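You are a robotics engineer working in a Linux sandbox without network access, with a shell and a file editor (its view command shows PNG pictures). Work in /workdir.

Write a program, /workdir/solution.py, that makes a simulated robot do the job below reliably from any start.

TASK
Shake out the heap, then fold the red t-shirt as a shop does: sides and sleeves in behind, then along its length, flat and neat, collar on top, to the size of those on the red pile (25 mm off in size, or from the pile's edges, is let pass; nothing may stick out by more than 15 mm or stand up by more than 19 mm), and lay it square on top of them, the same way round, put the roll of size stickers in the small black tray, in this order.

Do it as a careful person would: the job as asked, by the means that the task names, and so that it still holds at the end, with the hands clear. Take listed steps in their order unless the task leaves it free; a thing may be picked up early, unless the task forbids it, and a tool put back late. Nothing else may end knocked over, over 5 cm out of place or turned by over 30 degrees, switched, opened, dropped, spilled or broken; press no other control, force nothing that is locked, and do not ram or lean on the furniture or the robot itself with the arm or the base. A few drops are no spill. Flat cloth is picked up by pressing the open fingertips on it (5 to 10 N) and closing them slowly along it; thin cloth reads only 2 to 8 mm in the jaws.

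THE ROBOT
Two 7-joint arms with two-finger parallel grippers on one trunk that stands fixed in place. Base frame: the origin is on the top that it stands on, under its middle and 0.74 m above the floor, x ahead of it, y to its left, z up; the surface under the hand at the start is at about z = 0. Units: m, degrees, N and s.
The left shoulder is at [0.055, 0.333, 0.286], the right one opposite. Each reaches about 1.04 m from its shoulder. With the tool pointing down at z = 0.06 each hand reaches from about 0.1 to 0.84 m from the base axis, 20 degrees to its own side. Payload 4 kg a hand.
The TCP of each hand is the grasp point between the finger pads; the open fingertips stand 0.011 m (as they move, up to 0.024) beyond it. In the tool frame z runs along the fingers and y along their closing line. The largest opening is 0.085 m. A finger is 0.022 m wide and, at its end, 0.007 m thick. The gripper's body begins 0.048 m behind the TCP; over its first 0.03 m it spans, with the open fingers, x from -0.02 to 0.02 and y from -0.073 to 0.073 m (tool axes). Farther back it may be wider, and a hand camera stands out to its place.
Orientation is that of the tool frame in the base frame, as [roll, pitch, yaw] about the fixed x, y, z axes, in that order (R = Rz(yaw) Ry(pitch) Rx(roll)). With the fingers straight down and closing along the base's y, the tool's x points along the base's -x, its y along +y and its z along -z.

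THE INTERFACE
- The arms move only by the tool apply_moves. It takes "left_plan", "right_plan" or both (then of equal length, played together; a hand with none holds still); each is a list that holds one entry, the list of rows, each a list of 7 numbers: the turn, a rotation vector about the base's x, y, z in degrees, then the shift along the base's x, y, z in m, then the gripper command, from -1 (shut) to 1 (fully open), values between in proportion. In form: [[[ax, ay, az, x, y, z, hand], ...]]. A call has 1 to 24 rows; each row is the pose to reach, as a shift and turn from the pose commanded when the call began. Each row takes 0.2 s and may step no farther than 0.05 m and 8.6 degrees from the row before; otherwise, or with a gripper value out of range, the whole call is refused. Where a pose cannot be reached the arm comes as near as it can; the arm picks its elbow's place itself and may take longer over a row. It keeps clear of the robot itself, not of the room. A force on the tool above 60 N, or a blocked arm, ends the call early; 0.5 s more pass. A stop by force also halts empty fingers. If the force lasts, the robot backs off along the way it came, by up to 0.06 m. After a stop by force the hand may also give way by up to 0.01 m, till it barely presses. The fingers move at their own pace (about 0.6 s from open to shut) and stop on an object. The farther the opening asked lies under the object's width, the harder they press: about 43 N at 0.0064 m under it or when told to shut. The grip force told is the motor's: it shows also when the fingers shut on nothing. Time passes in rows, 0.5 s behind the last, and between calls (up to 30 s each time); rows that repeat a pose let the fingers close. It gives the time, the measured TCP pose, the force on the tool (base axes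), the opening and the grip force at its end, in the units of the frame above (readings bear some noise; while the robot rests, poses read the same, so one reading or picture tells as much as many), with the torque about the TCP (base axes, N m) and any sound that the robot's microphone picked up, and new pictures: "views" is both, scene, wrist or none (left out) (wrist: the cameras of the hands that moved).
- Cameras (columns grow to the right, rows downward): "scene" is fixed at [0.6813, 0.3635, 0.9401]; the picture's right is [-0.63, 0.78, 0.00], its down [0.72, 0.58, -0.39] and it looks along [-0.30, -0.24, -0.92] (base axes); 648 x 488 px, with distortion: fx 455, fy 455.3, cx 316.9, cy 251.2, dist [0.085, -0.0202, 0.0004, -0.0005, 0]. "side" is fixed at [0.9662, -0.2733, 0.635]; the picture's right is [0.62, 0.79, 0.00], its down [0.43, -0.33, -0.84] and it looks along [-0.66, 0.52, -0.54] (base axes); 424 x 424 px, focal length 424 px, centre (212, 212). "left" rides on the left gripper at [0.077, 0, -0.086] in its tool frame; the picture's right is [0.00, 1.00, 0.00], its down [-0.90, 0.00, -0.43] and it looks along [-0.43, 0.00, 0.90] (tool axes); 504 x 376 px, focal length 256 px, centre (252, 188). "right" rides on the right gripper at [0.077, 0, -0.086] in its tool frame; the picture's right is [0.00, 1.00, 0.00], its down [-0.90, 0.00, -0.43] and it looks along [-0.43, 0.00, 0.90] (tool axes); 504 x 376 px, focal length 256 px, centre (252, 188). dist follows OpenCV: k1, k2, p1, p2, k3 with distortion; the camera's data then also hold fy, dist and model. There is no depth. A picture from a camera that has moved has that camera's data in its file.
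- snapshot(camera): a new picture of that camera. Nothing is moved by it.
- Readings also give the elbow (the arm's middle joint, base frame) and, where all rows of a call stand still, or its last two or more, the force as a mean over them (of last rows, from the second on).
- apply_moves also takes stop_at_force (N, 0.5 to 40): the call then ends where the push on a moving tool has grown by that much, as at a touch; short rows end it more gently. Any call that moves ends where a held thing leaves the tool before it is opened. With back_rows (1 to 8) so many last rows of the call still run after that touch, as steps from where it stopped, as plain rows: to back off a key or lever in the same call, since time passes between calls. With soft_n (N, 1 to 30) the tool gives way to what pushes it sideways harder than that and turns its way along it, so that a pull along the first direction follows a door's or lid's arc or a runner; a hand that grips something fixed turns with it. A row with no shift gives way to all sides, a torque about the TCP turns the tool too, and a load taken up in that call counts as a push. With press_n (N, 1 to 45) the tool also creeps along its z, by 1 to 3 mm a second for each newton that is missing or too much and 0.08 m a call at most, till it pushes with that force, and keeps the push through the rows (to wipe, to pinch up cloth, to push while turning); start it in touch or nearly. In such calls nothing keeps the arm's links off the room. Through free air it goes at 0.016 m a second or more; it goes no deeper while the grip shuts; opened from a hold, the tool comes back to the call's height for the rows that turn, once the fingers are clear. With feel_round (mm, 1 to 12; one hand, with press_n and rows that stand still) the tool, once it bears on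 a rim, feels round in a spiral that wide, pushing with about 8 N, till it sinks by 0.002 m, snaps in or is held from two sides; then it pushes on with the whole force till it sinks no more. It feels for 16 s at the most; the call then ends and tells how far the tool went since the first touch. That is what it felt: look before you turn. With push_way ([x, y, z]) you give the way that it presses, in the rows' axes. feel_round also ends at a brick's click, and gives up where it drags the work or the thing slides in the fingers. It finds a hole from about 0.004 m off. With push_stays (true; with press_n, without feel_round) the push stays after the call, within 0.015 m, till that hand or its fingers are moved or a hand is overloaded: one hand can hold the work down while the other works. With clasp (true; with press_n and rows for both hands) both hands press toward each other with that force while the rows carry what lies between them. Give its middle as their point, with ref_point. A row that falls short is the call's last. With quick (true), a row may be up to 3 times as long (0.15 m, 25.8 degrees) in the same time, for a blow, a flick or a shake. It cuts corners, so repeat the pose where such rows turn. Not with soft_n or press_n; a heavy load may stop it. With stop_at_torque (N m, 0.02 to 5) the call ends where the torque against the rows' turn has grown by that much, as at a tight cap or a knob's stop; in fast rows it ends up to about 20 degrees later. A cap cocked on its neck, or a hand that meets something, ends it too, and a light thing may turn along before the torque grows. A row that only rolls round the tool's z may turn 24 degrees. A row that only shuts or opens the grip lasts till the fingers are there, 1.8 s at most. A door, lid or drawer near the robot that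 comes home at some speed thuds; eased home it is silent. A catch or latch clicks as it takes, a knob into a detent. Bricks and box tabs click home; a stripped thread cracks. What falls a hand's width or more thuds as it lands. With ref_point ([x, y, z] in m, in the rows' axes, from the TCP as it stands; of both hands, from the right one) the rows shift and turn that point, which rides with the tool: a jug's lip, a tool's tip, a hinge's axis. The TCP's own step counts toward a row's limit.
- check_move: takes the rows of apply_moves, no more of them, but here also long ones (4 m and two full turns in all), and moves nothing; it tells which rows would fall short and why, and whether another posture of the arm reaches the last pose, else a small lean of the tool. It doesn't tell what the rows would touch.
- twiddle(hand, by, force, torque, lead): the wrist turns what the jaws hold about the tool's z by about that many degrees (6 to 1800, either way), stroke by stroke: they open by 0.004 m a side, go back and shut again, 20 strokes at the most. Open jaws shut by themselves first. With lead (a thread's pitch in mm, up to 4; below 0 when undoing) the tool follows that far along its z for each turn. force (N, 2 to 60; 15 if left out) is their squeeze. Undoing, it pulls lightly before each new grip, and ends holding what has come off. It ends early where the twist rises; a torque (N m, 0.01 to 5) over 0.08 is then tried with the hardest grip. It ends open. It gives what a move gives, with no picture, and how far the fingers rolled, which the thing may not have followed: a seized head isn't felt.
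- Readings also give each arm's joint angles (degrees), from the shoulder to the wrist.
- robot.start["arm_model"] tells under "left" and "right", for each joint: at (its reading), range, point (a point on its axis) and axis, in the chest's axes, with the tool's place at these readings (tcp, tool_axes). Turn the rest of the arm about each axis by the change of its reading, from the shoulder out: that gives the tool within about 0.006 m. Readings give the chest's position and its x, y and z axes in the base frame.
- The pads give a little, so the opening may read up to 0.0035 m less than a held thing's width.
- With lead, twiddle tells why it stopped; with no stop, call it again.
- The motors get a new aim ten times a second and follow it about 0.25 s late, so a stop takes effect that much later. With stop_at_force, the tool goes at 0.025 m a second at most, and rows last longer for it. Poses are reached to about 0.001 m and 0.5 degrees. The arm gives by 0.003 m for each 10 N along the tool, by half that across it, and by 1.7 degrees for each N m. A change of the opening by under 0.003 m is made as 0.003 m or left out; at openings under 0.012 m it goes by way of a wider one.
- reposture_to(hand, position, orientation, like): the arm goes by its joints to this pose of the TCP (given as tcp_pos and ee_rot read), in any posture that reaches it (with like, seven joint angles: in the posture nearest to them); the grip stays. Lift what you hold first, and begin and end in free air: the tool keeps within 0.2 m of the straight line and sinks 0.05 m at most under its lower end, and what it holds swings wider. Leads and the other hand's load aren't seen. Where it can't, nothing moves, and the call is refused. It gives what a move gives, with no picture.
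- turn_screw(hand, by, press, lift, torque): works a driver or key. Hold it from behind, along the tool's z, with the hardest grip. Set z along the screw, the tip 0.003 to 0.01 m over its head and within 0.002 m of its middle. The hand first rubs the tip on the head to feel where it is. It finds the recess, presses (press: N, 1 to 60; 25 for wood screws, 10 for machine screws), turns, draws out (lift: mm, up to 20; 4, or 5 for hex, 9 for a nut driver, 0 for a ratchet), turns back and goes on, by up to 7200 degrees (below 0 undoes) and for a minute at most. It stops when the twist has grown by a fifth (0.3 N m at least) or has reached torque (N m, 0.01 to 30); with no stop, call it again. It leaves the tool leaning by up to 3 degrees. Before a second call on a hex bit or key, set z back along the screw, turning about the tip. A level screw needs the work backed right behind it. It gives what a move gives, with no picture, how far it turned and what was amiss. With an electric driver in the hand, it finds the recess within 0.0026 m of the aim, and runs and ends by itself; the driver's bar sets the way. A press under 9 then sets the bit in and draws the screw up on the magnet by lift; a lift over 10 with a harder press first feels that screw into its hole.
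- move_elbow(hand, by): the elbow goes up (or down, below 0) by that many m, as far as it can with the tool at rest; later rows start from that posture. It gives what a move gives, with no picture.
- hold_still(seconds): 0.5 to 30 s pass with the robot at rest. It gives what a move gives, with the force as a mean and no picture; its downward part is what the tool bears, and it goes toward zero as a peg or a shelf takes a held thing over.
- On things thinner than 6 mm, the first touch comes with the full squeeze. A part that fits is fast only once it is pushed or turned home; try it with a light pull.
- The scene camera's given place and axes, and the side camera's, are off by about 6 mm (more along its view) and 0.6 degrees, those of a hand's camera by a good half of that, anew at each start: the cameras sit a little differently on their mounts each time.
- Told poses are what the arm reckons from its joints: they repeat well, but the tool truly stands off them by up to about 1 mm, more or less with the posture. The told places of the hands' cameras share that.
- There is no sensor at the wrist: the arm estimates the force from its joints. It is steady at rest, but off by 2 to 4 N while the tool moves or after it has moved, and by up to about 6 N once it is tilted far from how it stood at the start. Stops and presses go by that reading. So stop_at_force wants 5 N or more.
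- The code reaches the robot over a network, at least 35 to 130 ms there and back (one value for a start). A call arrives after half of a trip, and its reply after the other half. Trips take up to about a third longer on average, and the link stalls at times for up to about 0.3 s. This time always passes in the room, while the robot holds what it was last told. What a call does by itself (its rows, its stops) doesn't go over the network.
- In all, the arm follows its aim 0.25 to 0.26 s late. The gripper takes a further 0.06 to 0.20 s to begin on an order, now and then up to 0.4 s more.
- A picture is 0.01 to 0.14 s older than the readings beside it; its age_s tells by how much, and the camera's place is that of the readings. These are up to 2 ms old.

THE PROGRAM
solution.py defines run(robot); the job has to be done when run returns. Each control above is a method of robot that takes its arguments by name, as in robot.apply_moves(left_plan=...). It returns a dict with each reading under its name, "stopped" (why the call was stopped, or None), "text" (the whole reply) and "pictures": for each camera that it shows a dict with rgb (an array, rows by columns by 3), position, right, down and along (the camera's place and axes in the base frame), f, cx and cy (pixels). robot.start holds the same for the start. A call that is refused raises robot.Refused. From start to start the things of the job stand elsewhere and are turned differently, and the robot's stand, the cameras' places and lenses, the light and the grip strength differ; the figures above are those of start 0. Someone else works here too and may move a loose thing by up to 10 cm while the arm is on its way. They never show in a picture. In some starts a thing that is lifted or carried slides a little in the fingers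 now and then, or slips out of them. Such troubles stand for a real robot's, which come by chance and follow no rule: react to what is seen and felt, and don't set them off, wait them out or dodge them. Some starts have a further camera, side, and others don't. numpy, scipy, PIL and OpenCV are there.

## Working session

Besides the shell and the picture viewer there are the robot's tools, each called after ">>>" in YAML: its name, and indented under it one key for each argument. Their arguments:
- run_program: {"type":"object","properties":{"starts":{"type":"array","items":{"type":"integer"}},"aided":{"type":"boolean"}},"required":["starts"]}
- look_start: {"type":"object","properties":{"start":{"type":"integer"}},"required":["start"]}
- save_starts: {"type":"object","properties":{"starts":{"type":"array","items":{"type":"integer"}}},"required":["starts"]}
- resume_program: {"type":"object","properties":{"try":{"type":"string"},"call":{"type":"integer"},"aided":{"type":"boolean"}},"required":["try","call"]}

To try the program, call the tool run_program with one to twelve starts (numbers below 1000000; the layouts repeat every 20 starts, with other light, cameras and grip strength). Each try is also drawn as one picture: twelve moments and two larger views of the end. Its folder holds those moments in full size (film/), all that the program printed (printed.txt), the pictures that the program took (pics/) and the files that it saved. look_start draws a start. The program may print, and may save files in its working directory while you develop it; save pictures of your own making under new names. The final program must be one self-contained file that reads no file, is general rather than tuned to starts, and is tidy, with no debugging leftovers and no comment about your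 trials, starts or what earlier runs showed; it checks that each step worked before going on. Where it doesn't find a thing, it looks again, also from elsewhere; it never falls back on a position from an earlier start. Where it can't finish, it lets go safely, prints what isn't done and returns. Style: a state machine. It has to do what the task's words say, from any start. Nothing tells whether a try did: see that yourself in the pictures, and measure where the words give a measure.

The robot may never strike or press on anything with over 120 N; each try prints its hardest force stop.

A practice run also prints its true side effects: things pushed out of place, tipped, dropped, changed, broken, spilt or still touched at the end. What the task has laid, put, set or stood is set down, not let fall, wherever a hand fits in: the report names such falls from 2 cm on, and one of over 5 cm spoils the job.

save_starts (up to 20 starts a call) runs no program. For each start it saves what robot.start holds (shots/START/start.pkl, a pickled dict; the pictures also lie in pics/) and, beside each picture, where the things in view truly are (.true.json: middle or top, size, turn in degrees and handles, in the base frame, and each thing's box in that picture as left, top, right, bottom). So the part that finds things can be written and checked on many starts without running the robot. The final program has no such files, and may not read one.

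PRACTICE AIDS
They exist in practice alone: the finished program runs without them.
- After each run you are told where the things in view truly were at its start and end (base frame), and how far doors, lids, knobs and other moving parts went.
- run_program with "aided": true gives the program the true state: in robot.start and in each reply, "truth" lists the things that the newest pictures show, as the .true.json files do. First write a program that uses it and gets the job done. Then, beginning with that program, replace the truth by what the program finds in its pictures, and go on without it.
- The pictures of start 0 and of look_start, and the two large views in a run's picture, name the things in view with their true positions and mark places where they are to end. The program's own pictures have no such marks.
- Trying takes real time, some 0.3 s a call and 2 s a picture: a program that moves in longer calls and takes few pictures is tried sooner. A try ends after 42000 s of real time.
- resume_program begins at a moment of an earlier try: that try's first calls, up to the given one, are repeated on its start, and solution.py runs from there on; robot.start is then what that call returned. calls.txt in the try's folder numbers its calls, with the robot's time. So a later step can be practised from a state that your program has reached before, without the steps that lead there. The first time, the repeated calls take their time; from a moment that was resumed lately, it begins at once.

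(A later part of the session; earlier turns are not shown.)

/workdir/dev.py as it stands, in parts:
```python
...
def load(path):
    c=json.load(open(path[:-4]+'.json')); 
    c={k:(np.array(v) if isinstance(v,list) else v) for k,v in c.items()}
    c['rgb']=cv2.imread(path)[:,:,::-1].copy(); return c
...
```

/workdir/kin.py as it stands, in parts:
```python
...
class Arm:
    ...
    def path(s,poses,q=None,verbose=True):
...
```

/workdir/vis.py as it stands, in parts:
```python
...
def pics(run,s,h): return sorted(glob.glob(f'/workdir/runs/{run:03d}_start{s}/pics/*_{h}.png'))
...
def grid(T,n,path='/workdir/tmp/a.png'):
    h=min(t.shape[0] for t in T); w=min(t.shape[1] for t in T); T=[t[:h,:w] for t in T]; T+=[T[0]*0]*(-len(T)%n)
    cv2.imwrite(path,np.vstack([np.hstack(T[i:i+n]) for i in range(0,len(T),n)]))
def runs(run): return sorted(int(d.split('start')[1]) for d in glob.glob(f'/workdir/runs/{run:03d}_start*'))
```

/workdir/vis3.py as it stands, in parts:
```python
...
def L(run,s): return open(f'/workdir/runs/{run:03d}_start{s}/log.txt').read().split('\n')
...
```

```bash
cd /workdir; grep -H "  ! " runs/014_start*/log.txt | grep -v " None " | sed -E 's/runs.//; s/.log.txt//' | cut -c1-170; grep -H "  ! " runs/014_start*/log.txt | grep " None " | sed -E 's/runs.014_//; s/.log.txt//' | cut -c1-60 | tr -s ' ' | tr '\n' ';'; echo; sed -n 26,42p fake.py | cut -c1-250; grep -n "def gap\|def clos" -A12 fake.py kin.py 2>/dev/null | cut -c1-220 | head -24; sed -n 1,67p src/55_small.py | cut -c1-190
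```

```text
014_start25:  ! move False ['left', 'right'] t=236.4 stopped in row 8 (right hand): the arm was blocked (hand on the other arm); the commanded pose is now the measured on
014_start26:  ! move False ['left'] t=35.9 stopped in row 9 (left hand): the held thing left the tool; the commanded pose is now the measured one ['stopped in row 9 (left
014_start34:  ! move False ['left'] t=260.7 stopped in row 1 (left hand): the arm was blocked (arm near the other arm); the commanded pose is now the measured one ['stopp
start23: ! move False ['left', 'right'] t=258.2 None [] [-1;start23: ! move False ['left', 'right'] t=263.4 None [] [-4;start25: ! move False ['left', 'right'] t=116.2 None [] [-2;start25: ! move False ['left', 'right'] t=120.5 None [] [-7;start29: ! move False ['left', 'right'] t=113.0 None [] [-2;start29: ! move False ['left', 'right'] t=117.5 None [] [-5;start29: ! move False ['left', 'right'] t=174.9 None [] [-2;start29: ! move False ['left', 'right'] t=179.3 None [] [-5;start29: ! move False ['left', 'right'] t=222.8 None ['left;start29: ! move False ['left', 'right'] t=224.1 None ['left;start33: ! move False ['left', 'right'] t=113.0 None [] [-1;start33: ! move False ['left', 'right'] t=118.0 None [] [-4;start34: ! move False ['left'] t=263.9 None ['left hand out;start34: ! move False ['left'] t=264.7 None ['left hand out;start34: ! move False ['left'] t=269.5 None ['left hand out;start34: ! move True ['left'] t=273.5 None ['left hand out ;
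        return (round(G.min(),3),*map(int,np.unravel_index(G.argmin(),G.shape)))
    def apply_moves(s,left_plan=None,right_plan=None,quick=False,**kw):
        P={h:p[0] for h,p in(('left',left_plan),('right',right_plan)) if p}; k=3 if quick else 1
        O={h:s.arm[h].fk(s.q[h])[:2] for h in P}; n=len(next(iter(P.values()))); assert n<=24
        worst={h:(0,0) for h in P}; g=(9,)
        for i in range(n):
            for h,p in P.items():
                r=np.array(p[i]); r0=np.array(p[i-1]) if i else np.zeros(7)
                assert np.linalg.norm(r[3:6]-r0[3:6])<=0.05*k+1e-9 and abs(r[6])<=1+1e-9,(h,i,r,r0)
                assert np.degrees((Rot.from_rotvec(np.radians(r[:3]))*Rot.from_rotvec(np.radians(r0[:3])).inv()).magnitude())<=8.6*k
                s.q[h],e,a=s.arm[h].ik(O[h][0]+r[3:6],Rot.from_rotvec(np.radians(r[:3])).as_matrix()@O[h][1],s.q[h],it=12,up=0.0)
                worst[h]=max(worst[h],(e,a)); s.w[h]=max(0.006,(r[6]+1)*0.0425)
            g=min(g,s.gap())
        for h in P:
            if worst[h][0]>0.002 or worst[h][1]>1: print('call',s.ncall+1,h,'short',np.round(worst[h],3),np.round(np.degrees(s.q[h])),np.round(s.arm[h].fk(s.q[h])[0],2))
        s.worst=min(getattr(s,'worst',(9,)),g)
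        s.t+=0.2*n+0.6; return s.rep()
fake.py:19:    def gap(s):
fake.py-20-        C=[];D=[]
fake.py-21-        for h,a in s.arm.items():
fake.py-22-            x,R,P,_=a.fk(s.q[h]); K=[P[0]*[1,1,0],P[1],P[3],P[5],x-R[:,2]*0.1]; w=0.03+0.3*s.w[h]
fake.py-23-            C.append(np.vstack([np.linspace(K[i],K[i+1],12) for i in range(4)]+[x+np.array([[.08,.03,-.1],[.08,-.03,-.1],[0,w,-.06],[0,-w,-.06],[0,0,0]])@R.T]))
fake.py-24-            D.append(np.r_[[.047]*48,.022,.022,.02,.02,.02])
fake.py-25-        G=np.linalg.norm(C[0][:,None]-C[1][None],axis=2)-D[0][:,None]-D[1]
fake.py-26-        return (round(G.min(),3),*map(int,np.unravel_index(G.argmin(),G.shape)))
fake.py-27-    def apply_moves(s,left_plan=None,right_plan=None,quick=False,**kw):
fake.py-28-        P={h:p[0] for h,p in(('left',left_plan),('right',right_plan)) if p}; k=3 if quick else 1
fake.py-29-        O={h:s.arm[h].fk(s.q[h])[:2] for h in P}; n=len(next(iter(P.values()))); assert n<=24
fake.py-30-        worst={h:(0,0) for h in P}; g=(9,)
fake.py-31-        for i in range(n):

    def approach(self, finder, near):
        """Find a small thing and look at it from close by until two looks agree."""
        for _ in range(4):
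            found = self.seek(finder, near)
            if found is None:
                break
            last, near = near, getattr(found, 'middle', found)
            if np.linalg.norm(near - last) < 0.04:
                return found
        raise Trouble('the roll or the tray is not found')

    def carry_roll(self, goal, floor=0.0, rim=0.0):
        """Take the roll by its sides and set it down at goal, on a floor behind a rim of these heights."""
        self.roll = self.approach(find_roll, self.roll)
        far = max((self.roll, goal), key=lambda p: np.linalg.norm(p - SHOULDER['left'][:2]))
        yaw, lean = stance('left', above(far, ROLL_GRIP), heading(far - SHOULDER['left'][:2]) + 90, 180)
        slant = 0.009 * np.radians(lean)

        def at(p, z, **more):
            return to(above(p + slant, ROLL_GRIP + z), lean=lean, **more)

        view, = self.look(left=at(self.roll, 0.075, yaw=yaw, gap=WIDE))
        roll = find_roll(view)
        if roll is None or np.linalg.norm(roll - self.roll) > 0.015:
            raise Trouble('the roll has moved')
        self.move({'left': [at(roll, 0.0), to(gap=ROLL_SIZE - 0.004, rows=4), to(rows=2)]}, 0.15)
        show(self.arms, 'roll')
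        log('roll grip', self.arms.reply['left_gripper_force'])
        held = self.arms.reply['left_gripper_force'] > 8
        if held:
            distance = np.linalg.norm(roll - goal)
            way = [at(roll, 0.009), at(goal + 0.13 * unit(roll - goal), 0.009)] if distance > 0.15 else []
            way += [at(goal + min(distance, 0.125) * unit(roll - goal), rim + 0.01), at(goal, rim + 0.01), at(goal, floor + 0.009)]
            held = self.move({'left': way}, 0.2)
            self.roll = self.arms.tip('left')[:2] - slant
        if held:
            self.move({'left': at(goal, floor - 0.0005, rows=2)}, 0.1)
        self.let_go(['left'], gap=ROLL_SIZE + 0.014, rise=0.08)
        if not held:
            raise Trouble('the roll was not carried')

    def carry_tray(self, goal, way=None):
        """Take the tray by its right wall and set it down at goal, passing in front of the basket."""
        tray = self.approach(find_tray, self.tray)
        self.tray, wall = tray.middle, along(wrap(heading(tray.way), -75, 90))
        turn = 0.0 if way is None else wrap(heading(way) - heading(tray.way), 0, 90)
        reach = TRAY_SIZE / 2 - 0.002
        begin, end = tray.middle + reach * wall, goal + reach * along(heading(wall) + turn)
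        yaw = heading(wall) + 270
        leans = [least_lean('left', above(p, 0.01), way=normal(wall)) for p in (begin, end)]
        lean = max([np.zeros(2)] + [v for v in leans if v is not None], key=np.linalg.norm)
        self.move({'left': to(above(begin, 0.11), yaw, 0.034, lean)}, FAST)
        self.move({'left': [to(above(begin, 0.011), lean=lean), to(gap=0.0, rows=3), to(rows=2)]}, 0.15)
        show(self.arms, 'tray')
        held = self.holds('left')
        if held:
            self.tray_home = self.tray_home or tray
            self.undone['tray'] = 'the tray is not back in its place'
            corner = np.array([max(begin[0], end[0]), min(begin[1], end[1])])
            held = self.move({'left': [to(above(begin, 0.018), lean=lean), to(above(corner, 0.018), lean=lean),
                                       to(above(end, 0.018), yaw + turn, lean=lean), to(above(end, 0.011), lean=lean, rows=2)]}, 0.2)
            self.tray = self.arms.tip('left')[:2] - reach * wall
        self.let_go(['left'])
        if not held:
            raise Trouble('the tray was not carried')
```

```bash
cd /workdir; awk '/^== fold_length/{p=1} /^== stack/{p=0} p' runs/014_start34/log.txt | grep -v "^     " | sed -E 's/real=[0-9]+//' | cut -c1-420 | tail -16; for s in 23 25 26 32; do echo "# $s"; awk '/^== clear_roll/{p=1} /^== clear_tray/{p=0} p' runs/014_start$s/log.txt | grep -v "^     " | sed -E "s/real=[0-9]+//; s/\('r'.*//" | cut -c1-130 | tr '\n' '|'; echo; done
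```

```text
edge grips ('left', [0.414, -0.271], 180, [-4.0, 0.0]) ('right', [0.229, -0.246], -180, [-12.0, 0.0]) 0.038
pinched t=259.5  ('l', [0.415, -0.255, 0.003], [0.8, -2.0, 4.8], 0.0025, -152) ('r', [0.228, -0.228, 0.005], [-0.6, -3.5, 7.1], 0.0032, -4) 
  ! move False ['left'] t=260.7 stopped in row 1 (left hand): the arm was blocked (arm near the other arm); the commanded pose is now the measured one ['stopped in row 1 (left hand): the arm was blocked (arm near the other arm); the commanded pose is now the measured one'] [-118.8, -71.1, -156.7, 36.7, -25.9, 77.6, -45.9]
edge grips ('left', [0.414, -0.267], 180, [3.0, 5.0]) 0.046
  ! move False ['left'] t=263.9 None ['left hand out of reach, approached as far as the arm can: row 1 (row 1: the arm would meet the other arm; short by 0.018 m and 4.0 degrees)'] [-119.4, -64.5, -171.6, 37.4, -5.7, 77.0, -55.2]
  ! move False ['left'] t=264.7 None ['left hand out of reach, approached as far as the arm can: row 1 (row 1: the arm would meet the other arm; short by 0.02 m and 2.0 degrees)'] [-119.4, -64.6, -171.6, 37.5, -5.7, 76.9, -55.2]
pinched t=267.2  ('l', [0.414, -0.244, 0.059], [1.9, 0.7, 0.6], 0.0, -172) ('r', [0.228, -0.227, 0.005], [-1.3, -1.4, 2.1], 0.0032, -4) 
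  ! move False ['left'] t=269.5 None ['left hand out of reach, approached as far as the arm can: row 6 (row 6: the arm would meet the other arm; short by 0.008 m and 0.0 degrees)'] [-119.9, -65.3, -174.1, 35.2, -3.2, 78.4, -56.8]
edge grips ('left', [0.414, -0.263], 180, [-3.0, 2.0]) 0.054
  ! move True ['left'] t=273.5 None ['left hand out of reach, approached as far as the arm can: row 2 (row 2: the arm would meet the other arm; short by 0.012 m and 0.0 degrees)']
pinched t=276.1  ('l', [0.415, -0.237, 0.003], [-0.4, 0.3, 3.3], 0.0044, -172) ('r', [0.228, -0.227, 0.005], [-1.4, -1.5, 2.2], 0.0032, -4) 
held at {'left': array([ 0.05423436, -0.09617838]), 'right': array([0.06232444, 0.09654221])} fold 0.381 drag 0.211 neck [0.321, -0.29] hem [0.327, 0.389]
dragged t=280.3  ('l', [0.415, -0.476, 0.065], [0.0, 1.8, -0.4], 0.0044, -150) ('r', [0.223, -0.468, 0.07], [0.8, 1.4, -1.1], 0.0029, -15) 
hem corner [0.444, 0.174] [0.43, 0.147]
turned over t=287.4  ('l', [0.406, 0.187, 0.019], [0.5, 0.3, -0.3], 0.004, -146) ('r', [0.214, 0.177, 0.019], [0.4, -1.9, 0.7], 0.0032, -129) 
let go t=289.8  ('l', [0.405, 0.206, 0.088], [1.3, 0.4, 0.3], 0.03, -137) ('r', [0.214, 0.196, 0.088], [2.1, -1.3, -2.9], 0.03, -126) 
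# 23
== clear_roll|roll t=31.0  ('l', [0.644, 0.335, 0.01], [1.1, -1.9, -0.9], 0.0479, -26) |roll grip 0.1|TROUBLE the roll was not carried|== clear_roll|roll t=41.2  ('l', [0.613, 0.256, 0.009], [-0.1, -0.8, 0.6], 0.0508, -26) |roll grip 17.2|
# 25
== clear_roll|roll t=32.2  ('l', [0.698, 0.506, 0.009], [0.5, -0.2, 1.6], 0.0485, -8) |roll grip 0.0|TROUBLE the roll was not carried|== clear_roll|roll t=42.8  ('l', [0.713, 0.587, 0.01], [0.6, 0.3, 2.8], 0.0516, 7) |roll grip 19.1|
# 26
== clear_roll|  ! move False ['left'] t=35.9 stopped in row 9 (left hand): the held thing left the tool; the commanded pose is now the measured |roll t=35.9  ('l', [0.658, 0.316, 0.012], [0.2, 2.5, 1.7], 0.0504, -29) |roll grip 0.2|TROUBLE the roll was not carried|== clear_roll|roll t=45.3  ('l', [0.681, 0.3, 0.009], [2.7, 2.3, -0.6], 0.0516, -28) |roll grip 20.8|
# 32
== clear_roll|roll t=36.8  ('l', [0.579, 0.316, 0.007], [-0.7, -0.4, 0.9], 0.0484, -26) |roll grip 0.1|TROUBLE the roll was not carried|== clear_roll|roll t=47.2  ('l', [0.542, 0.243, 0.01], [-0.5, 1.3, 3.6], 0.0519, -28) |roll grip 20.6|
```

```bash
cd /workdir; cat > pairs.py <<'E'
from vis3 import *
for s in sys.argv[2:]:
  ls=L(int(sys.argv[1]),int(s)); print('#',s)
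  for k,l in enumerate(ls):
    if re.match('(pinched|stretched) t',l) and ls[k+1].startswith('     [['):
        H={h:(np.array(eval(p)),float(w)) for h,p,w in re.findall(r"\('(\w)', (\[.*?\]), \[.*?\], ([\d.]+)",l)}
        P=np.array(eval(re.search(r'\[\[.*\]\]',ls[k+1]).group(0))+[eval(re.search(r'neck (\[.*?\])',ls[k+1]).group(1))])
        o=[f"{h}:{['hemA','hemB','cuffA','cuffB','neck'][np.argmin(d:=np.linalg.norm(P-p,axis=1))]} {d.min():.2f} w{w*1e4:.0f}" for h,(p,w) in H.items() if w<0.03]
        print(l.split(' real')[0],*o,f"dist {np.linalg.norm(H['l'][0]-H['r'][0]):.2f}" if len(o)==2 else '',end=' | ')
    elif re.match('TROUBLE|diagonal fit',l): print(l[:60])
    elif l=='== fold_near': break
E
python pairs.py 14 21 23 29; python - <<'E'
from vis3 import *
T=[]
for s in (21,23,29):
    for f in pics(14,s,'right'):
        c=load(f); p=c['position']
        if abs(p[2]-0.5)<0.01 and int(os.path.basename(f)[:3])>30 and c['along'][2]<-0.9 and c['right'][1]<-0.5:
            T.append(lab(cv2.resize(cv2.imread(f),None,fx=.75,fy=.75),f'{s} {os.path.basename(f)[:3]}'))
print(len(T)); grid(T,4)
E
```

```text
# 21
pinched t=80.7 r:cuffA 0.01 w47  | pinched t=101.0 l:hemA 0.02 w39 r:cuffA 0.01 w47 dist 0.65 | stretched t=106.9 l:hemA 0.02 w39 r:cuffA 0.01 w47 dist 0.74 | diagonal fit [0.462, -0.198] 134.935 0.003 True
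pinched t=135.6 l:hemA 0.02 w35 r:neck 0.13 w59 dist 0.58 | TROUBLE test
pinched t=168.6 l:hemA 0.02 w35 r:cuffA 0.00 w39 dist 0.71 | stretched t=174.3 l:hemA 0.02 w35 r:cuffA 0.02 w31 dist 0.75 | diagonal fit [0.505, -0.175] 136.555 0.003 True
pinched t=200.0 l:hemA 0.02 w35 r:neck 0.14 w31 dist 0.58 | # 23
TROUBLE the roll was not carried
pinched t=90.8 r:neck 0.04 w26  | pinched t=111.9 l:hemA 0.02 w43 r:neck 0.09 w23 dist 0.63 | stretched t=116.8 l:hemA 0.02 w43 r:neck 0.10 w23 dist 0.75 | diagonal fit [0.323, -0.12] 121.491 0.013 True
TROUBLE the shirt does not lie spread between a cuff and its
pinched t=158.6 l:hemA 0.02 w40 r:cuffA 0.04 w40 dist 0.68 | stretched t=163.7 l:hemA 0.02 w40 r:neck 0.12 w36 dist 0.75 | diagonal fit [0.448, -0.175] 147.113 0.013 True
TROUBLE the shirt does not lie spread between a cuff and its
pinched t=223.4 r:hemA 0.02 w43  | pinched t=250.1 l:neck 0.06 w40 r:hemA 0.02 w40 dist 0.66 | stretched t=256.4 l:cuffA 0.09 w36 r:hemA 0.02 w40 dist 0.74 | diagonal fit [0.531, -0.363] 126.642 0.013 False
TROUBLE the shirt does not lie spread between a cuff and its
pinched t=300.6 l:cuffA 0.10 w36 r:hemA 0.03 w69 dist 0.64 | stretched t=306.4 l:cuffA 0.10 w36 r:hemA 0.03 w63 dist 0.74 | diagonal fit [0.542, -0.362] 128.336 0.013 False
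TROUBLE the shirt does not lie spread between a cuff and its
# 29
pinched t=80.4 r:cuffA 0.01 w44  | pinched t=104.5 l:hemA 0.02 w44 r:cuffA 0.01 w39 dist 0.70 | stretched t=111.0 l:hemA 0.02 w39 r:cuffA 0.01 w39 dist 0.74 | diagonal fit [0.509, -0.138] 135.444 0.003 True
pinched t=136.3 l:hemA 0.02 w39 r:neck 0.14 w32 dist 0.59 | TROUBLE test
pinched t=167.2 l:hemB 0.02 w28 r:neck 0.13 w28 dist 0.59 | stretched t=173.1 l:hemB 0.02 w28 r:neck 0.13 w28 dist 0.74 | diagonal fit [0.355, -0.094] 133.42 0.013 True
TROUBLE the shirt does not lie spread between a cuff and its
pinched t=214.7 l:hemB 0.02 w28 r:neck 0.11 w53 dist 0.67 | stretched t=220.8 l:hemB 0.02 w28 r:neck 0.11 w53 dist 0.75 | diagonal fit [0.832, -0.228] 118.139 0.01 False
TROUBLE the shirt does not lie spread between a cuff and its
pinched t=270.9 r:hemB 0.02 w39  | pinched t=297.1 l:cuffB 0.02 w39 r:hemB 0.02 w39 dist 0.62 | stretched t=304.3 l:cuffB 0.02 w37 r:hemB 0.02 w39 dist 0.74 | diagonal fit [0.577, -0.11] 134.505 0.012 True
TROUBLE the shirt does not lie spread between a cuff and its
14
```

View /workdir/tmp/a.png

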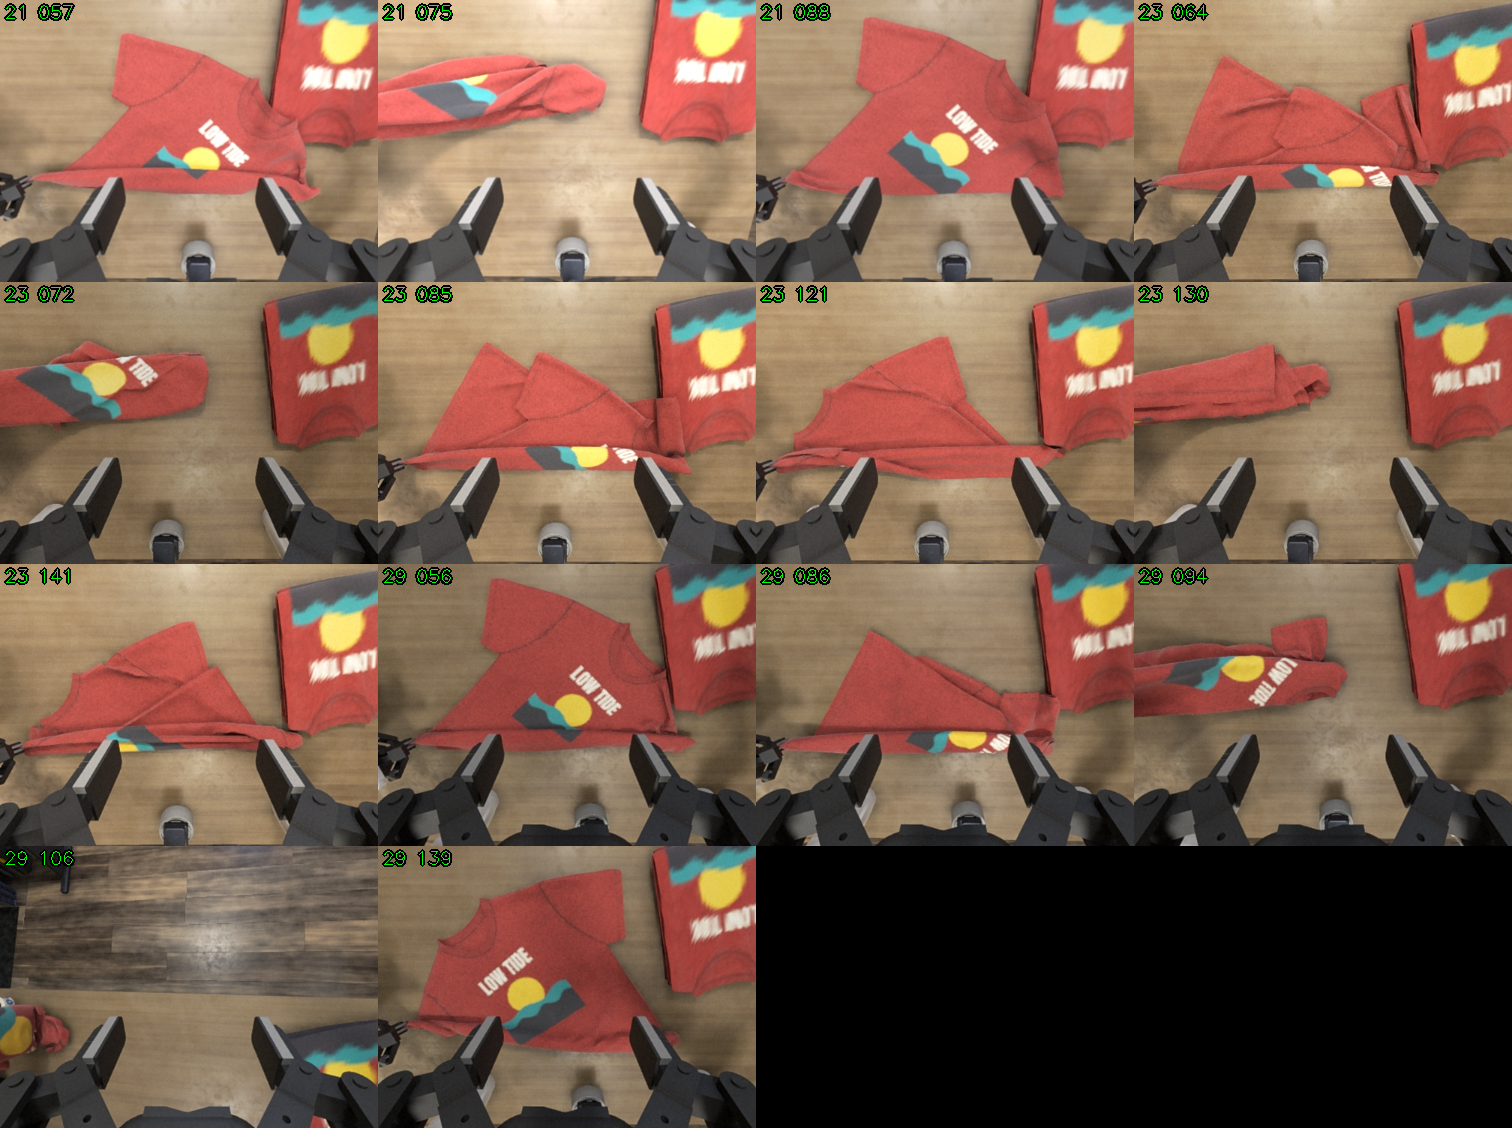

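```bash
cd /workdir; grep -B4 -A3 "t=222.8" runs/014_start29/log.txt | grep -v "^     " | sed -E 's/real=[0-9]+//' | cut -c1-380; grep "t=325.2" runs/012_start19/log.txt | cut -c200-420; grep "  ! " runs/014_start25/log.txt | head -2 | cut -c1-200; cat src/dbg.py | grep -n "move" | head -5
```

```text
== spread
stretched t=220.8  ('l', [0.653, 0.5, 0.599], [1.2, -0.6, -0.3], 0.0028, -87) ('r', [0.654, -0.247, 0.6], [-0.3, 4.3, -1.1], 0.0053, -57) 
  ! move False ['left', 'right'] t=222.8 None ['left hand out of reach, approached as far as the arm can: row 1 (row 1: joint 1 at its end (1 is at the shoulder); short by 0.086 m and 7.0 degrees)'] [-174.9, -33.7, -86.6, 29.9, -70.8, 102.1, 104.0] [-5.9, 36.2, -56.8, 26.4, 44.2, 97.6, 51.4]
  ! move False ['left', 'right'] t=224.1 None ['left hand out of reach, approached as far as the arm can: row 1 (row 1: joint 1 at its end (1 is at the shoulder); short by 0.024 m and 2.0 degrees)'] [-175.3, -38.2, -79.9, 29.8, -78.9, 103.3, 104.2] [-6.1, 38.9, -56.4, 27.3, 44.5, 93.9, 51.5]
laid t=224.1  ('l', [0.677, 0.496, 0.571], [2.2, 0.1, -0.4], 0.0028, -80) ('r', [0.723, -0.247, 0.495], [0.8, 3.6, -1.2], 0.0053, -56) 
ed pose is now the measured one'] [-22.9, 40.8, -31.7, 29.7, 28.1, 67.5, 76.4] [-2.5, 38.3, -48.1, 24.8, 41.4, 75.9, 52.6]
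  ! move False ['left', 'right'] t=116.2 None [] [-26.9, 38.0, -46.3, 25.5, 41.2, 70.6, 76.6] [2.2, 35.2, -32.1, 26.3, 27.5, 72.2, 52.4]
  ! move False ['left', 'right'] t=120.5 None [] [-74.7, 37.1, -37.6, 130.6, 50.1, 29.2, 66.4] [13.6, 25.5, -27.1, 139.1, 30.5, 21.7, 2.5]
14:_move = Arms.move
16:    ok = _move(self, ways, *a, **k)
18:    if not ok or (odd and 'press_n' not in k): log('  ! move', ok, list(ways), 't=%.1f' % self.reply['clock'], self.reply['stopped'], odd[:3], *([] if ok else [self.reply[h + '_joint angles'] for h in ways]))
20:Arms.move = _logged
25:    d = {k: (('box', vars(v)) if isinstance(v, Box) else v) for k, v in vars(job).items() if k not in ('robot', 'arms', 'move', 'seen')}
```

```bash
cd /workdir; cat > tp.py <<'E'
from vis3 import *
for run in map(int,sys.argv[1:]):
  for s in runs(run):
    ls=L(run,s); o=[]
    for k,l in enumerate(ls[:-1]):
        m=re.match('(near folded|sides in|folded|on the pile|stacked) t=',l)
        if m and 'top' in ls[k+1]: o.append(m.group(1)[:5]+' '+re.search(r'top ([\d.]+)',ls[k+1]).group(1))
    if any(x.startswith('stack') for x in o): print(run,s,' '.join(o))
E
python tp.py 8 11 12 14; grep -n "top" src/dbg.py | cut -c1-260; python - <<'E'
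import json,glob
T=json.load(open('/workdir/shots/24/pics/000_scene.true.json'))
T=T if isinstance(T,list) else T.get('things',T)
for t in T:
    if 'shirt' in t['name']: print({k:v for k,v in t.items() if k not in('own_corners','box')})
E
```

```text
8 0 near  0.023 sides 0.032 folde 0.036 on th 0.095 stack 0.079
8 1 near  0.031 sides 0.032 folde 0.052 on th 0.087 stack 0.086
8 5 near  0.029 sides 0.035 folde 0.046 on th 0.114 stack 0.113
8 9 near  0.05 sides 0.044 folde 0.045 on th 0.12 stack 0.117
8 11 near  0.023 sides 0.035 folde 0.038 on th 0.117 stack 0.116
8 12 near  0.023 sides 0.037 folde 0.041 on th 0.118 stack 0.116
8 15 near  0.021 sides 0.039 folde 0.036 on th 0.082 stack 0.073
8 18 near  0.025 sides 0.034 folde 0.047 on th 0.097 stack 0.096
11 0 near  0.029 sides 0.031 folde 0.041 on th 0.084 stack 0.077 stack 0.077
11 1 near  0.025 sides 0.03 folde 0.042 on th 0.081 stack 0.077 stack 0.077
11 3 near  0.022 sides 0.023 folde 0.043 on th 0.087 stack 0.079 stack 0.079
11 6 near  0.029 sides 0.029 folde 0.044 on th 0.08 stack 0.077 stack 0.077
11 9 near  0.021 sides 0.035 folde 0.042 on th 0.083 stack 0.076 stack 0.077
11 11 near  0.024 sides 0.037 folde 0.041 on th 0.077 stack 0.076 stack 0.076
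11 12 near  0.024 sides 0.027 folde 0.04 on th 0.09 stack 0.088 stack 0.088
11 14 near  0.022 sides 0.034 folde 0.046 on th 0.083 stack 0.082 stack 0.082
11 15 near  0.022 sides 0.028 folde 0.041 on th 0.12 stack 0.117 stack 0.118
11 18 near  0.022 sides 0.029 folde 0.042 on th 0.079 stack 0.078 stack 0.078
12 4 near  0.028 sides 0.028 folde 0.041 on th 0.084 stack 0.08
12 5 near  0.027 sides 0.035 folde 0.043 on th 0.084 stack 0.081
12 6 near  0.035 sides 0.035 folde 0.041 on th 0.084 stack 0.08
12 10 near  0.031 near  0.031 sides 0.033 sides 0.032 folde 0.037 folde 0.037 on th 0.08 stack 0.08
12 13 near  0.024 near  0.024 sides 0.032 folde 0.049 on th 0.09 stack 0.087
12 16 near  0.024 sides 0.023 folde 0.056 on th 0.083 stack 0.081
12 18 near  0.024 sides 0.031 folde 0.038 on th 0.082 stack 0.082
14 24 near  0.025 sides 0.034 folde 0.036 on th 0.081 stack 0.077
14 26 near  0.022 sides 0.036 folde 0.038 on th 0.079 stack 0.078
14 31 near  0.022 sides 0.028 folde 0.038 on th 0.089 stack 0.088
14 32 near  0.024 sides 0.037 folde 0.041 on th 0.085 stack 0.085
14 33 near  0.024 sides 0.031 folde 0.038 on th 0.081 stack 0.078
14 34 near  0.027 sides 0.04 folde 0.048 on th 0.083 stack 0.078
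14 35 near  0.026 sides 0.033 folde 0.039 on th 0.081 stack 0.08
14 38 near  0.023 sides 0.045 folde 0.049 on th 0.08 stack 0.078
10:    log(tag, 't=%.1f real=%.0f' % (L['clock'], time.time() - T0), *[(h[0], np.round(arms.tip(h), 3).tolist(), L[h+'_force'], L[h+'_grip_width'], round(L[h+'_joint angles'][2])) for h in HANDS], L.get('stopped') or '')
12:        if t.get('name') == 'red t-shirt': log('    ', t['own_corners'], 'neck', t['neck'], 'top', t['top_z'], 'open', t['lies_open'])
18:    if not ok or (odd and 'press_n' not in k): log('  ! move', ok, list(ways), 't=%.1f' % self.reply['clock'], self.reply['stopped'], odd[:3], *([] if ok else [self.reply[h + '_joint angles'] for h in ways]))
{'name': 'red t-shirt', 'centre': [0.406, -0.135, 0.041], 'corners': [[0.481, -0.006, 0.009], [0.303, -0.064, 0.009], [0.341, -0.22, 0.058], [0.506, -0.199, 0.008]], 'top_z': 0.131, 'lies_open': 0.12, 'neck': [0.3, -0.101, 0.004]}
```

```bash
cd /workdir; wc -l src/*.py; cat src/10_motion.py
```

```text
  199 src/10_motion.py
  187 src/20_vision.py
   96 src/30_things.py
   94 src/40_cloth.py
  228 src/50_job.py
   99 src/55_small.py
  167 src/60_shake.py
  144 src/70_fold.py
   81 src/75_length.py
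   91 src/80_stack.py
   50 src/90_run.py
   39 src/dbg.py
 1475 total
from collections import Counter

import cv2
import numpy as np
from scipy import ndimage
from scipy.spatial import cKDTree
from scipy.spatial.transform import Rotation

HANDS = ('left', 'right')
SIDE = {'left': 1.0, 'right': -1.0}
SHOULDER = {'left': np.array([0.06, 0.33, 0.286]), 'right': np.array([0.06, -0.33, 0.286])}
UPPER_ARM, FOREARM, WRIST_TO_TIP = 0.42, 0.314, 0.334
TIP = 0.024          # the shut fingertips stand this far beyond the TCP
WIDE = 0.085
POINT_DOWN = Rotation.from_euler('xyz', [180, 0, 180], degrees=True)


def unit(v):
    v = np.asarray(v, float)
    return v / (np.linalg.norm(v) + 1e-12)


def heading(v):
    return float(np.degrees(np.arctan2(v[1], v[0])))


def along(degrees):
    return np.array([np.cos(np.radians(degrees)), np.sin(np.radians(degrees))])


def normal(v):
    return np.array([-v[1], v[0]])


def wrap(angle, centre=0.0, period=360.0):
    return centre + (angle - centre + period / 2) % period - period / 2


def above(p, z):
    return np.array([p[0], p[1], z])


def tool_rotation(yaw, lean):
    """The tool pointing down, turned by yaw, then leaning by the level vector lean (degrees)."""
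    tip = Rotation.from_rotvec(np.radians([lean[1], -lean[0], 0.0]))
    return tip * Rotation.from_euler('z', yaw, degrees=True) * POINT_DOWN


def reaches(hand, p, leans):
    """For each lean: can the arm put its fingertips at p, with its elbow up?"""
    angle = np.radians(np.linalg.norm(leans, axis=1)) + 1e-9
    axis = np.c_[np.radians(leans) * (np.sin(angle) / angle)[:, None], -np.cos(angle)]
    wrist = p - WRIST_TO_TIP * axis - SHOULDER[hand]
    span, radius = np.linalg.norm(wrist, axis=1), np.hypot(wrist[:, 0], wrist[:, 1])
    bend = (span ** 2 + FOREARM ** 2 - UPPER_ARM ** 2) / (2 * span * FOREARM)
    slope = np.arctan2(wrist[:, 2], radius) - np.arccos(np.clip(bend, -1, 1))
    forearm = np.c_[wrist[:, :2] * (np.cos(slope) / radius)[:, None], np.sin(slope)]
    straight = (forearm * axis).sum(1) > np.cos(np.radians(108))
    return (span > 0.255) & (span < 0.715) & (radius > 0.10) & straight


LEAN_STEPS = np.array(sorted(np.arange(-45, 120, 0.5), key=abs))


def least_lean(hand, p, lean=(0.0, 0.0), way=None):
    """The lean nearest to the wanted one, changed along way, with which p is in reach (or None)."""
    outward = unit((p - SHOULDER[hand])[:2])
    way = outward if way is None else way * np.sign(way @ outward + 1e-9)
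    leans = np.asarray(lean) + LEAN_STEPS[:, None] * way
    good = reaches(hand, p, leans)
    return leans[good.argmax()] if good.any() else None


def wrist_roll(hand, p, yaw, lean):
    """About where the arm's last joint stands in this pose; it ends at 175 degrees either way."""
    wrist = (p - SHOULDER[hand])[:2] - WRIST_TO_TIP * np.radians(lean)
    return 180 + SIDE[hand] * (heading(wrist) - yaw + 0.3 * (lean @ normal(unit(wrist))))


def to(p=None, yaw=None, gap=None, lean=None, rows=1):
    """A waypoint of the fingertips; what is left out stays, but a new place is met upright if it can be."""
    if lean is None and p is not None:
        lean = (0.0, 0.0)
    return {'p': p, 'yaw': yaw, 'lean': lean, 'gap': gap, 'rows': rows}


class Arms:
    """Moves the fingertips of one or both hands through waypoints."""

    def __init__(self, robot):
        self.robot = robot
        self.reply = robot.start
        self.gap = {h: self.width(h) if self.width(h) > 0.016 else 0.0 for h in HANDS}

    def width(self, hand):
        return self.reply[hand + '_grip_width']

    def force(self, hand):
        return np.array(self.reply[hand + '_force'])

    def tcp(self, hand):
        turn = Rotation.from_euler('xyz', self.reply[hand + '_ee_rot'], degrees=True)
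        return np.array(self.reply[hand + '_tcp_pos']), turn

    def state(self, hand):
        """x, y, z of the fingertips, yaw, lean (two numbers) and opening."""
        p, turn = self.tcp(hand)
        axis = turn.apply([0, 0, 1])
        lean = unit(axis[:2]) * np.degrees(np.arccos(np.clip(-axis[2], -1, 1)))
        yaw = -np.degrees((tool_rotation(0, lean).inv() * turn).as_rotvec()[2])
        return np.r_[p + TIP * axis, wrap(yaw, 160 * SIDE[hand]), lean, self.gap[hand]]

    def tip(self, hand):
        return self.state(hand)[:3]

    def unwind(self, hand, state):
        """Go to a state in the elbow-up posture that all other moves count on."""
        azimuth = -SIDE[hand] * heading(state[:3] - SHOULDER[hand])
        like = [azimuth, 15, 0, 85, 0, 80, wrap(180 - azimuth - SIDE[hand] * state[3])]
        place, turn = self.pose(hand, state)
        self.reply = self.robot.reposture_to(hand=hand, position=place.tolist(), like=like,
                                             orientation=turn.as_euler('xyz', degrees=True).tolist())

    def keep_elbow_up(self, hand):
        """Bring back an elbow that has swung aside, if the hand is open and in free air."""
        if abs(self.reply[hand + '_joint angles'][2]) > 40 and self.gap[hand] > 0.06 and self.tip(hand)[2] > 0.28:
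            log('unwinding', hand, self.reply[hand + '_joint angles'])
            try:
                self.unwind(hand, self.state(hand))
            except self.robot.Refused:
                pass

    @staticmethod
    def pose(hand, state):
        lean = least_lean(hand, state[:3], state[4:6])
        turn = tool_rotation(state[3], state[4:6] if lean is None else lean)
        return state[:3] - TIP * turn.apply([0, 0, 1]), turn

    def leg(self, begin, end, step, turn, least):
        """Evenly spaced rows from one state of the hands to the next."""
        share = np.linspace(0, 1, 17)
        cost = np.full(len(share) - 1, 1e-6)
        for h in begin:
            poses = [self.pose(h, begin[h] + u * (end[h] - begin[h])) for u in share]
            cost = np.maximum(cost, [max(np.linalg.norm(b[0] - a[0]) / step, np.degrees((b[1] * a[1].inv()).magnitude()) / turn)
                                     for a, b in zip(poses, poses[1:])])
        total = np.r_[0, np.cumsum(cost)]
        count = max(least, int(np.ceil(total[-1])))
        shares = np.interp(np.arange(1, count + 1) / count, total / total[-1], share)
        return [{h: begin[h] + u * (end[h] - begin[h]) for h in begin} for u in shares]

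    def move(self, ways, speed=0.24, views=None, **options):
        """Run the waypoints of each hand in step. False if the move was stopped or fell short."""
        if not ways:
            return True
        ways = {h: w if isinstance(w, list) else [w] for h, w in ways.items()}
        quick = speed > 0.25
        now = {h: self.state(h) for h in ways}
        rows = []
        for i in range(max(len(w) for w in ways.values())):
            goal, least = {h: s.copy() for h, s in now.items()}, 1
            for h, way in ways.items():
                point = way[i] if i < len(way) else to()
                least = max(least, point['rows'])
                for key, part in (('p', slice(0, 3)), ('yaw', 3), ('lean', slice(4, 6)), ('gap', 6)):
                    if point[key] is not None:
                        goal[h][part] = point[key]
            rows += self.leg(now, goal, 0.2 * speed, 17.0 if quick else 7.6, least)
            now = goal
        if quick:
            options['quick'] = True
        while rows:
            rows = self.play(rows, 3 if quick else 1, views, options)
            if self.reply['stopped']:
                return False
        return 'press_n' in options or all(np.linalg.norm(self.tip(h) - now[h][:3]) < 0.015 for h in ways)

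    def play(self, rows, scale, views, options):
        """Send as many rows as one call takes; gives back the rest."""
        origin = {h: self.tcp(h) for h in rows[0]}
        last, plans, rest = dict(origin), {h: [] for h in origin}, list(rows)
        for _ in range(24):
            poses = {h: self.pose(h, rest[0][h]) for h in origin}
            turns = {h: (poses[h][1] * last[h][1].inv()).as_rotvec() for h in origin}
            excess = max(max(np.linalg.norm(poses[h][0] - last[h][0]) / 0.0498, np.degrees(np.linalg.norm(turns[h])) / 8.5)
                         for h in origin) / scale
            share = 1 / np.ceil(max(excess, 1))
            for h, (p, turn) in origin.items():
                last[h] = (last[h][0] + share * (poses[h][0] - last[h][0]), Rotation.from_rotvec(share * turns[h]) * last[h][1])
                self.gap[h] = rest[0][h][6]
                grip = np.clip(2 * self.gap[h] / WIDE - 1, -1, 1)
                plans[h].append(np.r_[np.degrees((last[h][1] * turn.inv()).as_rotvec()), last[h][0] - p, grip].tolist())
            if share == 1:
                rest.pop(0)
            if not rest:
                options = dict(options, views=views) if views else options
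                break
        self.reply = self.robot.apply_moves(**{h + '_plan': [plan] for h, plan in plans.items()}, **options)
        return rest
```

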